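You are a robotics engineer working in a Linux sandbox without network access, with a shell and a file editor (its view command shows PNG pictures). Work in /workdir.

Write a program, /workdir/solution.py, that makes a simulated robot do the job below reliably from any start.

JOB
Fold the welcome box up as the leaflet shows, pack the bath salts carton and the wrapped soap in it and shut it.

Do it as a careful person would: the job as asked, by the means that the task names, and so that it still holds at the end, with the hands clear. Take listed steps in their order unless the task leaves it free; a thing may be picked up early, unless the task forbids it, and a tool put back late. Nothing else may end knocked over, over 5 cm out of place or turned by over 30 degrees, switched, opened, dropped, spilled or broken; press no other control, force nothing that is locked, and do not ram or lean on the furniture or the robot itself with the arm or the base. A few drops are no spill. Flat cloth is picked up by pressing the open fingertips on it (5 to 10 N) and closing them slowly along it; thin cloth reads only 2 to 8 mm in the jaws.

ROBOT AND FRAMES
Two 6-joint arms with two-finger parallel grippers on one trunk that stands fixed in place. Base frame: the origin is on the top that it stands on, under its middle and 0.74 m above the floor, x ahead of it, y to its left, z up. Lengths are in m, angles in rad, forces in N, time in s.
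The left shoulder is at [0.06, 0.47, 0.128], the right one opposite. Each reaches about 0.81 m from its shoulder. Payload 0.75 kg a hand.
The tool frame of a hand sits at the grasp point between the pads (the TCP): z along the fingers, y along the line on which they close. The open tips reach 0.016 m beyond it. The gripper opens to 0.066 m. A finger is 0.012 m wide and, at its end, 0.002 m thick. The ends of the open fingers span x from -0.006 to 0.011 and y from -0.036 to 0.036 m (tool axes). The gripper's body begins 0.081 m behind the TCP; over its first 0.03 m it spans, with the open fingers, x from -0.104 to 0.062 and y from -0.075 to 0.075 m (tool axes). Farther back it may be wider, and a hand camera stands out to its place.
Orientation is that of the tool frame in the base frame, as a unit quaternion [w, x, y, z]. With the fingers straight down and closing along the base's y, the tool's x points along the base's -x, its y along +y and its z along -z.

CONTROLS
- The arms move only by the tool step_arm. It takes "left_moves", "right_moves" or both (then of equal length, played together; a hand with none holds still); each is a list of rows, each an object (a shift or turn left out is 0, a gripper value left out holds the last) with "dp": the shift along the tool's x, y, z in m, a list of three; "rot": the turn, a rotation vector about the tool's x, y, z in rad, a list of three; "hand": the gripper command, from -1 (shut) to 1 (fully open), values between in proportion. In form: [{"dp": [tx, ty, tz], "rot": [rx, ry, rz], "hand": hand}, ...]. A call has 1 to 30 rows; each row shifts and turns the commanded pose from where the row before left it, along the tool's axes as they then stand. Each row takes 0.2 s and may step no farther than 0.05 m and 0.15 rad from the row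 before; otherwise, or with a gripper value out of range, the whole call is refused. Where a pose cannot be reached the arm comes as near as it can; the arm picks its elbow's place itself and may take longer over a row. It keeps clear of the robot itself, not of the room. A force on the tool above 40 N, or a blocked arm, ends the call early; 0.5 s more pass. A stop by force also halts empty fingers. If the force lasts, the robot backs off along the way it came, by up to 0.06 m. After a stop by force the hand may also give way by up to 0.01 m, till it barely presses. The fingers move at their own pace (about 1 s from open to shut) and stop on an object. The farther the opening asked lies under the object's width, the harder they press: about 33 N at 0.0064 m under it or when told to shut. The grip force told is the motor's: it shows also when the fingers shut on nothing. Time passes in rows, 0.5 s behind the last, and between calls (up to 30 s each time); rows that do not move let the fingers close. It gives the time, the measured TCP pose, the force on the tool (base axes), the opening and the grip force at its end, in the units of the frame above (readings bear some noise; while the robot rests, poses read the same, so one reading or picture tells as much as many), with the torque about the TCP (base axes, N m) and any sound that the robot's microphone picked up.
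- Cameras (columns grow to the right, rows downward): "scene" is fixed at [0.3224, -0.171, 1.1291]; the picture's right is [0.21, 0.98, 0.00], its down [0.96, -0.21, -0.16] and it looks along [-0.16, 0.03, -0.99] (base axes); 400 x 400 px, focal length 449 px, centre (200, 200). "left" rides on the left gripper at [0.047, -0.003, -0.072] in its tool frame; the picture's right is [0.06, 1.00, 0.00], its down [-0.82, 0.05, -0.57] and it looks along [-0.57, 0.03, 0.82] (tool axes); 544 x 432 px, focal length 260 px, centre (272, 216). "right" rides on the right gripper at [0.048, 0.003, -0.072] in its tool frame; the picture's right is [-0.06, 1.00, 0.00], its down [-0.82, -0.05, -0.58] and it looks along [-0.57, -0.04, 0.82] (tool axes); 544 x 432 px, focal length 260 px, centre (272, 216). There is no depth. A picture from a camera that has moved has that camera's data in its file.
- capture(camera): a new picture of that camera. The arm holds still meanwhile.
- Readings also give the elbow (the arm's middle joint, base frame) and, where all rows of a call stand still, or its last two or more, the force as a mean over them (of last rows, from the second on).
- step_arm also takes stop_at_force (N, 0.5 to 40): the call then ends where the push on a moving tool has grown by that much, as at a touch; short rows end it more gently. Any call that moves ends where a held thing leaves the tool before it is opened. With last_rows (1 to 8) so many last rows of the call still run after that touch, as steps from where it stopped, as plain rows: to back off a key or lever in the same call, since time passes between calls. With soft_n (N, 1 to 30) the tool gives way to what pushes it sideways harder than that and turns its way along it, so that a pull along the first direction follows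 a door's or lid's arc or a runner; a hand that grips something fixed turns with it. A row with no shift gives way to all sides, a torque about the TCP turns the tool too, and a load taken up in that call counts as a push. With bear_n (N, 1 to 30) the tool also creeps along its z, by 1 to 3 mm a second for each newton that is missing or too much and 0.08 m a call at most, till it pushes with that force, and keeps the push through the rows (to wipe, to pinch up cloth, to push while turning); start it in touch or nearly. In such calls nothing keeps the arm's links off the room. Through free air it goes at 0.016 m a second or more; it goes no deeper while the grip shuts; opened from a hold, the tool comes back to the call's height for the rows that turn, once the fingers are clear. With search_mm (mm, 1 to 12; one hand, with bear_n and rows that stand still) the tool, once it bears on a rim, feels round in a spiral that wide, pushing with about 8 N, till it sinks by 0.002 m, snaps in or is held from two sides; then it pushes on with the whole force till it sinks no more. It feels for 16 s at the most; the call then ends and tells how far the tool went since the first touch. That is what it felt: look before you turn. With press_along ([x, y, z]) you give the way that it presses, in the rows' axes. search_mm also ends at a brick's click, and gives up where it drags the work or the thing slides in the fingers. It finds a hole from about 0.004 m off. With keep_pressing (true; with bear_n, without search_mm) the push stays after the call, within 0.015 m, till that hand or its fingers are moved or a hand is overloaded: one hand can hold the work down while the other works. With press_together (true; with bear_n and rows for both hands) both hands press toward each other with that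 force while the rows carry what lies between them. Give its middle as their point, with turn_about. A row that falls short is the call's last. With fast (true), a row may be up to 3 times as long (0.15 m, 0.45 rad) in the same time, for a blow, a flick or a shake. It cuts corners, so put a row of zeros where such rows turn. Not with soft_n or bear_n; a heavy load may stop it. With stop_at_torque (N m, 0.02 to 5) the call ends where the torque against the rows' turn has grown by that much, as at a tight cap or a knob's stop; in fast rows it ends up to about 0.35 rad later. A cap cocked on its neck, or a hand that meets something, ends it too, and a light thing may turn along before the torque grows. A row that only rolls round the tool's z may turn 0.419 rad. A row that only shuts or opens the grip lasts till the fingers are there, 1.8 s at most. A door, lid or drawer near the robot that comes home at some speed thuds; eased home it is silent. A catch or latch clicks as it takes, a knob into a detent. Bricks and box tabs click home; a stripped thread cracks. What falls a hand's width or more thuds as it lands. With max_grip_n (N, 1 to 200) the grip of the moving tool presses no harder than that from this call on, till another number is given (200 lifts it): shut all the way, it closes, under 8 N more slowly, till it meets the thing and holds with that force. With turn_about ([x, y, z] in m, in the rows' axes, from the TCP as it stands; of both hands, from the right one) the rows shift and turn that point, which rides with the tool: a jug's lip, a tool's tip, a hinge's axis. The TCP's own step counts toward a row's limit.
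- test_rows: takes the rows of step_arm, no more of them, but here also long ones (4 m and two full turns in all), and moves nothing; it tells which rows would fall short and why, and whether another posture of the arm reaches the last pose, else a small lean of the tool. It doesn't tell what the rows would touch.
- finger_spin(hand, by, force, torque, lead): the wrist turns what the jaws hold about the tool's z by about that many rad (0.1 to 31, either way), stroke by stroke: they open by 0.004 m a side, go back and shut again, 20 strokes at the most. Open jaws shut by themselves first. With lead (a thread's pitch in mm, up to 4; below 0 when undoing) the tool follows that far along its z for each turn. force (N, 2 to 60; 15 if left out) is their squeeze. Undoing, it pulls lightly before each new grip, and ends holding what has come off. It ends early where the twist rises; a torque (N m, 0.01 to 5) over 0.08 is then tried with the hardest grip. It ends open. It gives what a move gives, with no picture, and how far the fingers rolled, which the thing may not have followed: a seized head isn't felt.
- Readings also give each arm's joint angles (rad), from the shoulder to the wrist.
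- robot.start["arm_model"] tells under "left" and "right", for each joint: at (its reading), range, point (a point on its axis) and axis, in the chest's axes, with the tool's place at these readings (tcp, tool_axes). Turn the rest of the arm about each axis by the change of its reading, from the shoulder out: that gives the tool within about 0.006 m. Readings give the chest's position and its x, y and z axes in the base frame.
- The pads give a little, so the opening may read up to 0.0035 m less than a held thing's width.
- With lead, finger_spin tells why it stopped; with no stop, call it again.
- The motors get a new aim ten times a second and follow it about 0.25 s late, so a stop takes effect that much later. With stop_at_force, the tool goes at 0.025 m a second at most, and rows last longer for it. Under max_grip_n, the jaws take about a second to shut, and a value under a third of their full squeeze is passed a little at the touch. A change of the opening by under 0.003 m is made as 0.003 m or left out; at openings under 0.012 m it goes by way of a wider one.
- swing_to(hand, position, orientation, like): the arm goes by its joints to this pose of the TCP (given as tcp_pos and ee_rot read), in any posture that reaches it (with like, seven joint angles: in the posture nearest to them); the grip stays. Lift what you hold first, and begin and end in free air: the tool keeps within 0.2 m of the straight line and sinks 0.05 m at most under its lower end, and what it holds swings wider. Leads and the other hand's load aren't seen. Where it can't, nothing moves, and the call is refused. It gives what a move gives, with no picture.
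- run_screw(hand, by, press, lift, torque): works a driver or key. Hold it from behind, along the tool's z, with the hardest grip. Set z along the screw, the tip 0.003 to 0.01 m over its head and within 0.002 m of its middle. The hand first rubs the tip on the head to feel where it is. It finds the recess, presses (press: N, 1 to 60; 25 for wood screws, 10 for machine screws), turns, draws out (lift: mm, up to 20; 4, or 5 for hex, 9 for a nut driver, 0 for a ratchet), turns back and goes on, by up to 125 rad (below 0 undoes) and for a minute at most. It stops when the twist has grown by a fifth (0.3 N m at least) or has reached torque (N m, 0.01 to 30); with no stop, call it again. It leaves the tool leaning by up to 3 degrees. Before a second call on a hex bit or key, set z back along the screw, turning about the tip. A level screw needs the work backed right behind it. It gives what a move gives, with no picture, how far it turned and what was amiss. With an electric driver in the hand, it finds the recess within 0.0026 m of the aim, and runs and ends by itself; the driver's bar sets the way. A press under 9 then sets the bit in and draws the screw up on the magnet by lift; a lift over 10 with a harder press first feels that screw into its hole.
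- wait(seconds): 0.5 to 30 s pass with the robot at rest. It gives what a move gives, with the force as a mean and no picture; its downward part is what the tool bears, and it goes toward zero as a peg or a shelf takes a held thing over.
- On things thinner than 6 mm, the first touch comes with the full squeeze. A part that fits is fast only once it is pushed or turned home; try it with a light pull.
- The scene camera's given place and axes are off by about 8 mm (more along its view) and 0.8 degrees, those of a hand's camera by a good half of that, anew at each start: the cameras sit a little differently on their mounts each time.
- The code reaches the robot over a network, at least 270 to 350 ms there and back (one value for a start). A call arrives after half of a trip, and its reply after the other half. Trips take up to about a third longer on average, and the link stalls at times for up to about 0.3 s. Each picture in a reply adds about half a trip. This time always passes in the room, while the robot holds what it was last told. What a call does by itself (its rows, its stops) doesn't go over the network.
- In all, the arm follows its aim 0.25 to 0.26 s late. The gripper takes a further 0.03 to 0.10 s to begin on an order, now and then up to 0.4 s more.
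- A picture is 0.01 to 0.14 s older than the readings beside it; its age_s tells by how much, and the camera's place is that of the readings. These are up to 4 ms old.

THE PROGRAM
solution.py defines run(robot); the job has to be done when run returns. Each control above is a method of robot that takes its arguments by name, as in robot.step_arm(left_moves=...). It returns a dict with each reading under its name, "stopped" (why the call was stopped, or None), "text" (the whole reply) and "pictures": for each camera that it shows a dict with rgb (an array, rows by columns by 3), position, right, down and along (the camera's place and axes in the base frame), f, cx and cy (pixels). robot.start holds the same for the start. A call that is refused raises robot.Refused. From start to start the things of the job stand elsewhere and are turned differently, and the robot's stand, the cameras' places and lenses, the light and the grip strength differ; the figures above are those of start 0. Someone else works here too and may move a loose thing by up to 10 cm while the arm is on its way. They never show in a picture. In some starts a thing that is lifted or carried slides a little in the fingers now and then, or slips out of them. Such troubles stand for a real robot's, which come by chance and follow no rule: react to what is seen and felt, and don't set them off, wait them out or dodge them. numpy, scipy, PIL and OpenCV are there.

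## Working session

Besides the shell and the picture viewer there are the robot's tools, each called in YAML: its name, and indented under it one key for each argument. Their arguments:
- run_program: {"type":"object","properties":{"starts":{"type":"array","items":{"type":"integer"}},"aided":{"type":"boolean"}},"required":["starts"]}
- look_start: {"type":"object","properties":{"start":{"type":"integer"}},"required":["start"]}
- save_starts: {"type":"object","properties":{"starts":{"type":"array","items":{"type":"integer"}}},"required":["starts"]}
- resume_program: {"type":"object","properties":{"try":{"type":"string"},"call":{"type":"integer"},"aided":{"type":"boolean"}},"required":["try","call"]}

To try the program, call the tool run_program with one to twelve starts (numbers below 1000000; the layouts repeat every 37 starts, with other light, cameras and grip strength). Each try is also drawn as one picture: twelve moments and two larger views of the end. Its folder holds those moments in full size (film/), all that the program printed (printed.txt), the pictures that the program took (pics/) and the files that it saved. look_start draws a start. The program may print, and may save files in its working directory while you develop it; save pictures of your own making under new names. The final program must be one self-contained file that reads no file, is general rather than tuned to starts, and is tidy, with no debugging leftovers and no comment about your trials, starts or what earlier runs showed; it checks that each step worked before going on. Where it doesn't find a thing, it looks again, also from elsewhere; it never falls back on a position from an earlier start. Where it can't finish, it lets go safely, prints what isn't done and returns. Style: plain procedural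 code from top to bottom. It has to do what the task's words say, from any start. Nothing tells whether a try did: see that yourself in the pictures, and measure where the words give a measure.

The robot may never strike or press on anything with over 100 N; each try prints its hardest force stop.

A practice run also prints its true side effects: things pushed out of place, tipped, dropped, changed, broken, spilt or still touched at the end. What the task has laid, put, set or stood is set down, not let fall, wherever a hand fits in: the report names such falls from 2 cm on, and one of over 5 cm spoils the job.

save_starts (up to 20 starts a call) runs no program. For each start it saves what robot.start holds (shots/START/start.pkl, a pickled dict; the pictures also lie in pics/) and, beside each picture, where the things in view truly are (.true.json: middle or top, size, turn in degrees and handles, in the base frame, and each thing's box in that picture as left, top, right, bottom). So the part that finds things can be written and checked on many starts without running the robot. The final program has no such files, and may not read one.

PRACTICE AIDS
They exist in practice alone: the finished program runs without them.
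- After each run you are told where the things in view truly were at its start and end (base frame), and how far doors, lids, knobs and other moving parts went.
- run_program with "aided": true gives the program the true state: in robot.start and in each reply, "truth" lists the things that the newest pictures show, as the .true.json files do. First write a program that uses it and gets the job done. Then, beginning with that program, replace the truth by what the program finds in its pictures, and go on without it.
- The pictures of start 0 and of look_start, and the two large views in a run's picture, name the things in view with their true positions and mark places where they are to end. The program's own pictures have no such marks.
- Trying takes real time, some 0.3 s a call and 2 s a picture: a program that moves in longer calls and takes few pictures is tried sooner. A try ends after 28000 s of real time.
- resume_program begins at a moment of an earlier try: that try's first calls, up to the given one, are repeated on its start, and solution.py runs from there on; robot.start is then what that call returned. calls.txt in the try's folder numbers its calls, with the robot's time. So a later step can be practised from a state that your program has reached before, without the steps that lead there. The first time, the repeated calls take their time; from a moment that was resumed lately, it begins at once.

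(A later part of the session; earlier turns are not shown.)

View /workdir/runs/088_start263/film.png

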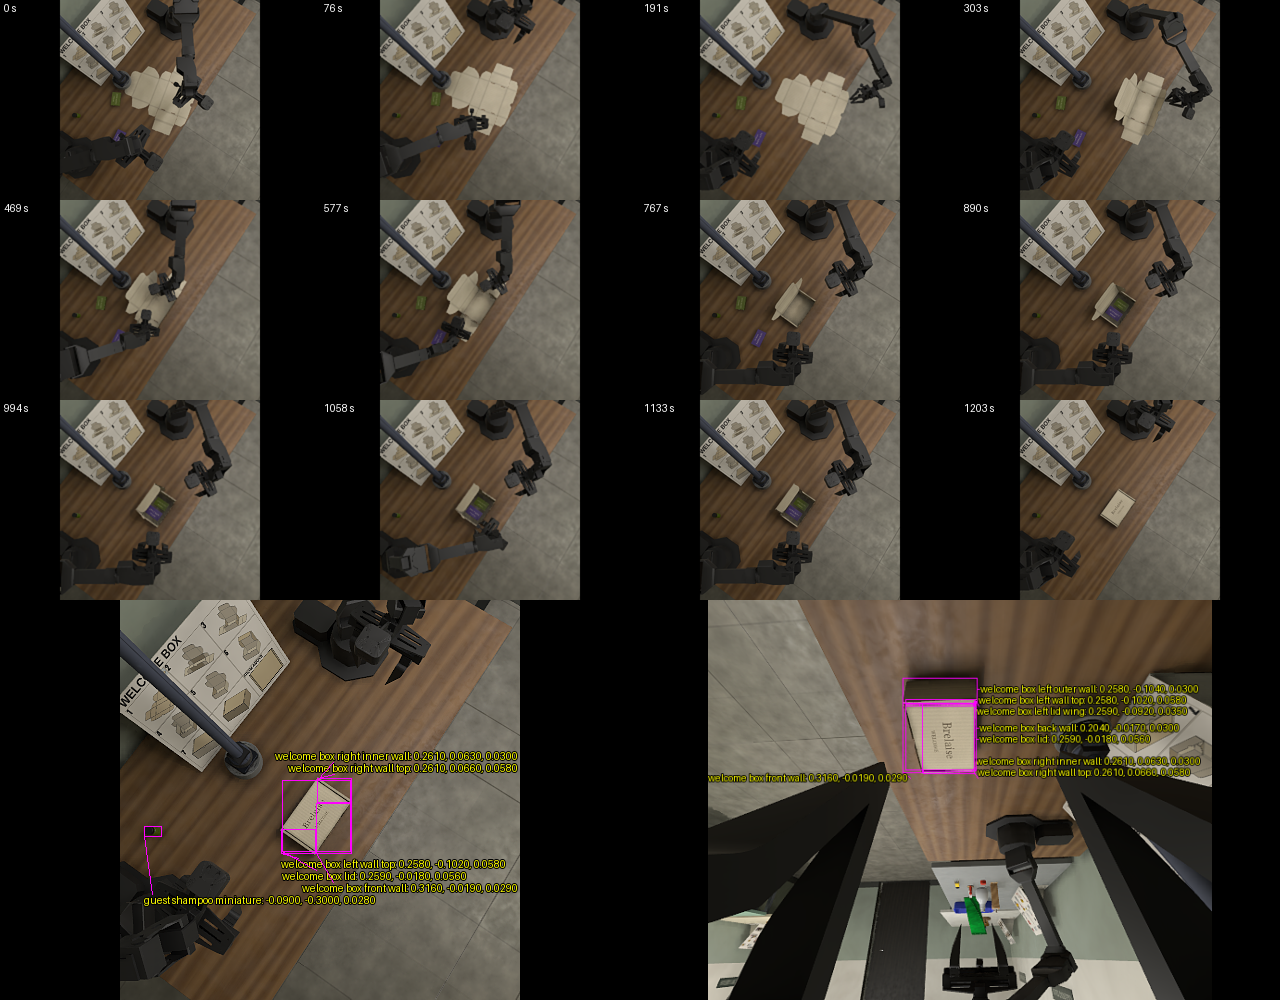

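```bash
cd /workdir; for d in runs/088_*; do echo $d; cat $d/printed.txt; ls $d/pics | wc -l; cmp $d/solution.py solution.py; done; ls runs/088_start263/film; ls runs/088_start263/pics | tail -60
```

```text
runs/088_start263
The box is folded, packed and shut.
256
runs/088_start281
The box is folded, packed and shut.
296
runs/088_start282
The box is folded, packed and shut.
256
runs/088_start283
side wall+: no room for the right hand
The box is folded, packed and shut.
316
runs/088_start284
The box is folded, packed and shut.
288
runs/088_start285
The box is folded, packed and shut.
308
runs/088_start286
side wall+: no room for the right hand
The box is folded, packed and shut.
306
runs/088_start287
The box is folded, packed and shut.
286
runs/088_start288
bath salts carton packed: the left hand missed the bath salts carton
The box is folded, packed and shut.
304
runs/088_start289
The box is folded, packed and shut.
298
runs/088_start292
front wall up: the left hand missed the wrapped soap
The box is folded, packed and shut.
304
runs/088_start293
The box is folded, packed and shut.
256
00_0s.png
01_76s.png
02_191s.png
03_303s.png
04_469s.png
05_577s.png
06_767s.png
07_890s.png
08_994s.png
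09_1058s.png
10_1133s.png
11_1203s.png
537_left.json
537_left.png
538_scene.json
538_scene.png
558_left.json
558_left.png
559_right.json
559_right.png
560_scene.json
560_scene.png
563_right.json
563_right.png
564_scene.json
564_scene.png
585_left.json
585_left.png
586_right.json
586_right.png
587_scene.json
587_scene.png
590_left.json
590_left.png
591_scene.json
591_scene.png
620_left.json
620_left.png
621_right.json
621_right.png
622_scene.json
622_scene.png
626_left.json
626_left.png
627_scene.json
627_scene.png
666_left.json
666_left.png
667_right.json
667_right.png
668_scene.json
668_scene.png
672_right.json
672_right.png
673_scene.json
673_scene.png
712_left.json
712_left.png
713_right.json
713_right.png
714_scene.json
714_scene.png
718_left.json
718_left.png
719_scene.json
719_scene.png
756_left.json
756_left.png
757_right.json
757_right.png
758_scene.json
758_scene.png
```

```bash
cd /workdir; cat > endmos.py <<'E'
import sys, glob, os, json, numpy as np
from PIL import Image, ImageDraw
run=sys.argv[1]
ds=sorted(glob.glob(f'runs/{run}_start*'))
def crop(p,c=None,r=70):
    im=Image.open(p).convert('RGB'); return im
for part in range(0,len(ds),4):
    W=Image.new('RGB',(400*4,400*4))
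    for j,d in enumerate(ds[part:part+4]):
        sc=sorted(glob.glob(d+'/pics/*_scene.png'),key=lambda p:int(os.path.basename(p).split('_')[0]))
        al=sorted(glob.glob(d+'/pics/*.png'),key=lambda p:int(os.path.basename(p).split('_')[0]))
        hands=[p for p in al if 'scene' not in p]
        sel=[sc[-3],hands[-4],hands[-5],hands[-1]]
        for i,p in enumerate(sel):
            im=Image.open(p).convert('RGB')
            if im.size!=(400,400): im=im.crop((72,0,472,400))
            ImageDraw.Draw(im).text((4,4),d.split('start')[1]+' '+os.path.basename(p),fill=(255,255,0))
            W.paste(im,(400*i,400*j))
    W.save(f'v/end{part//4}.png')
E
python3 endmos.py 088
```

```text
(no output)
```

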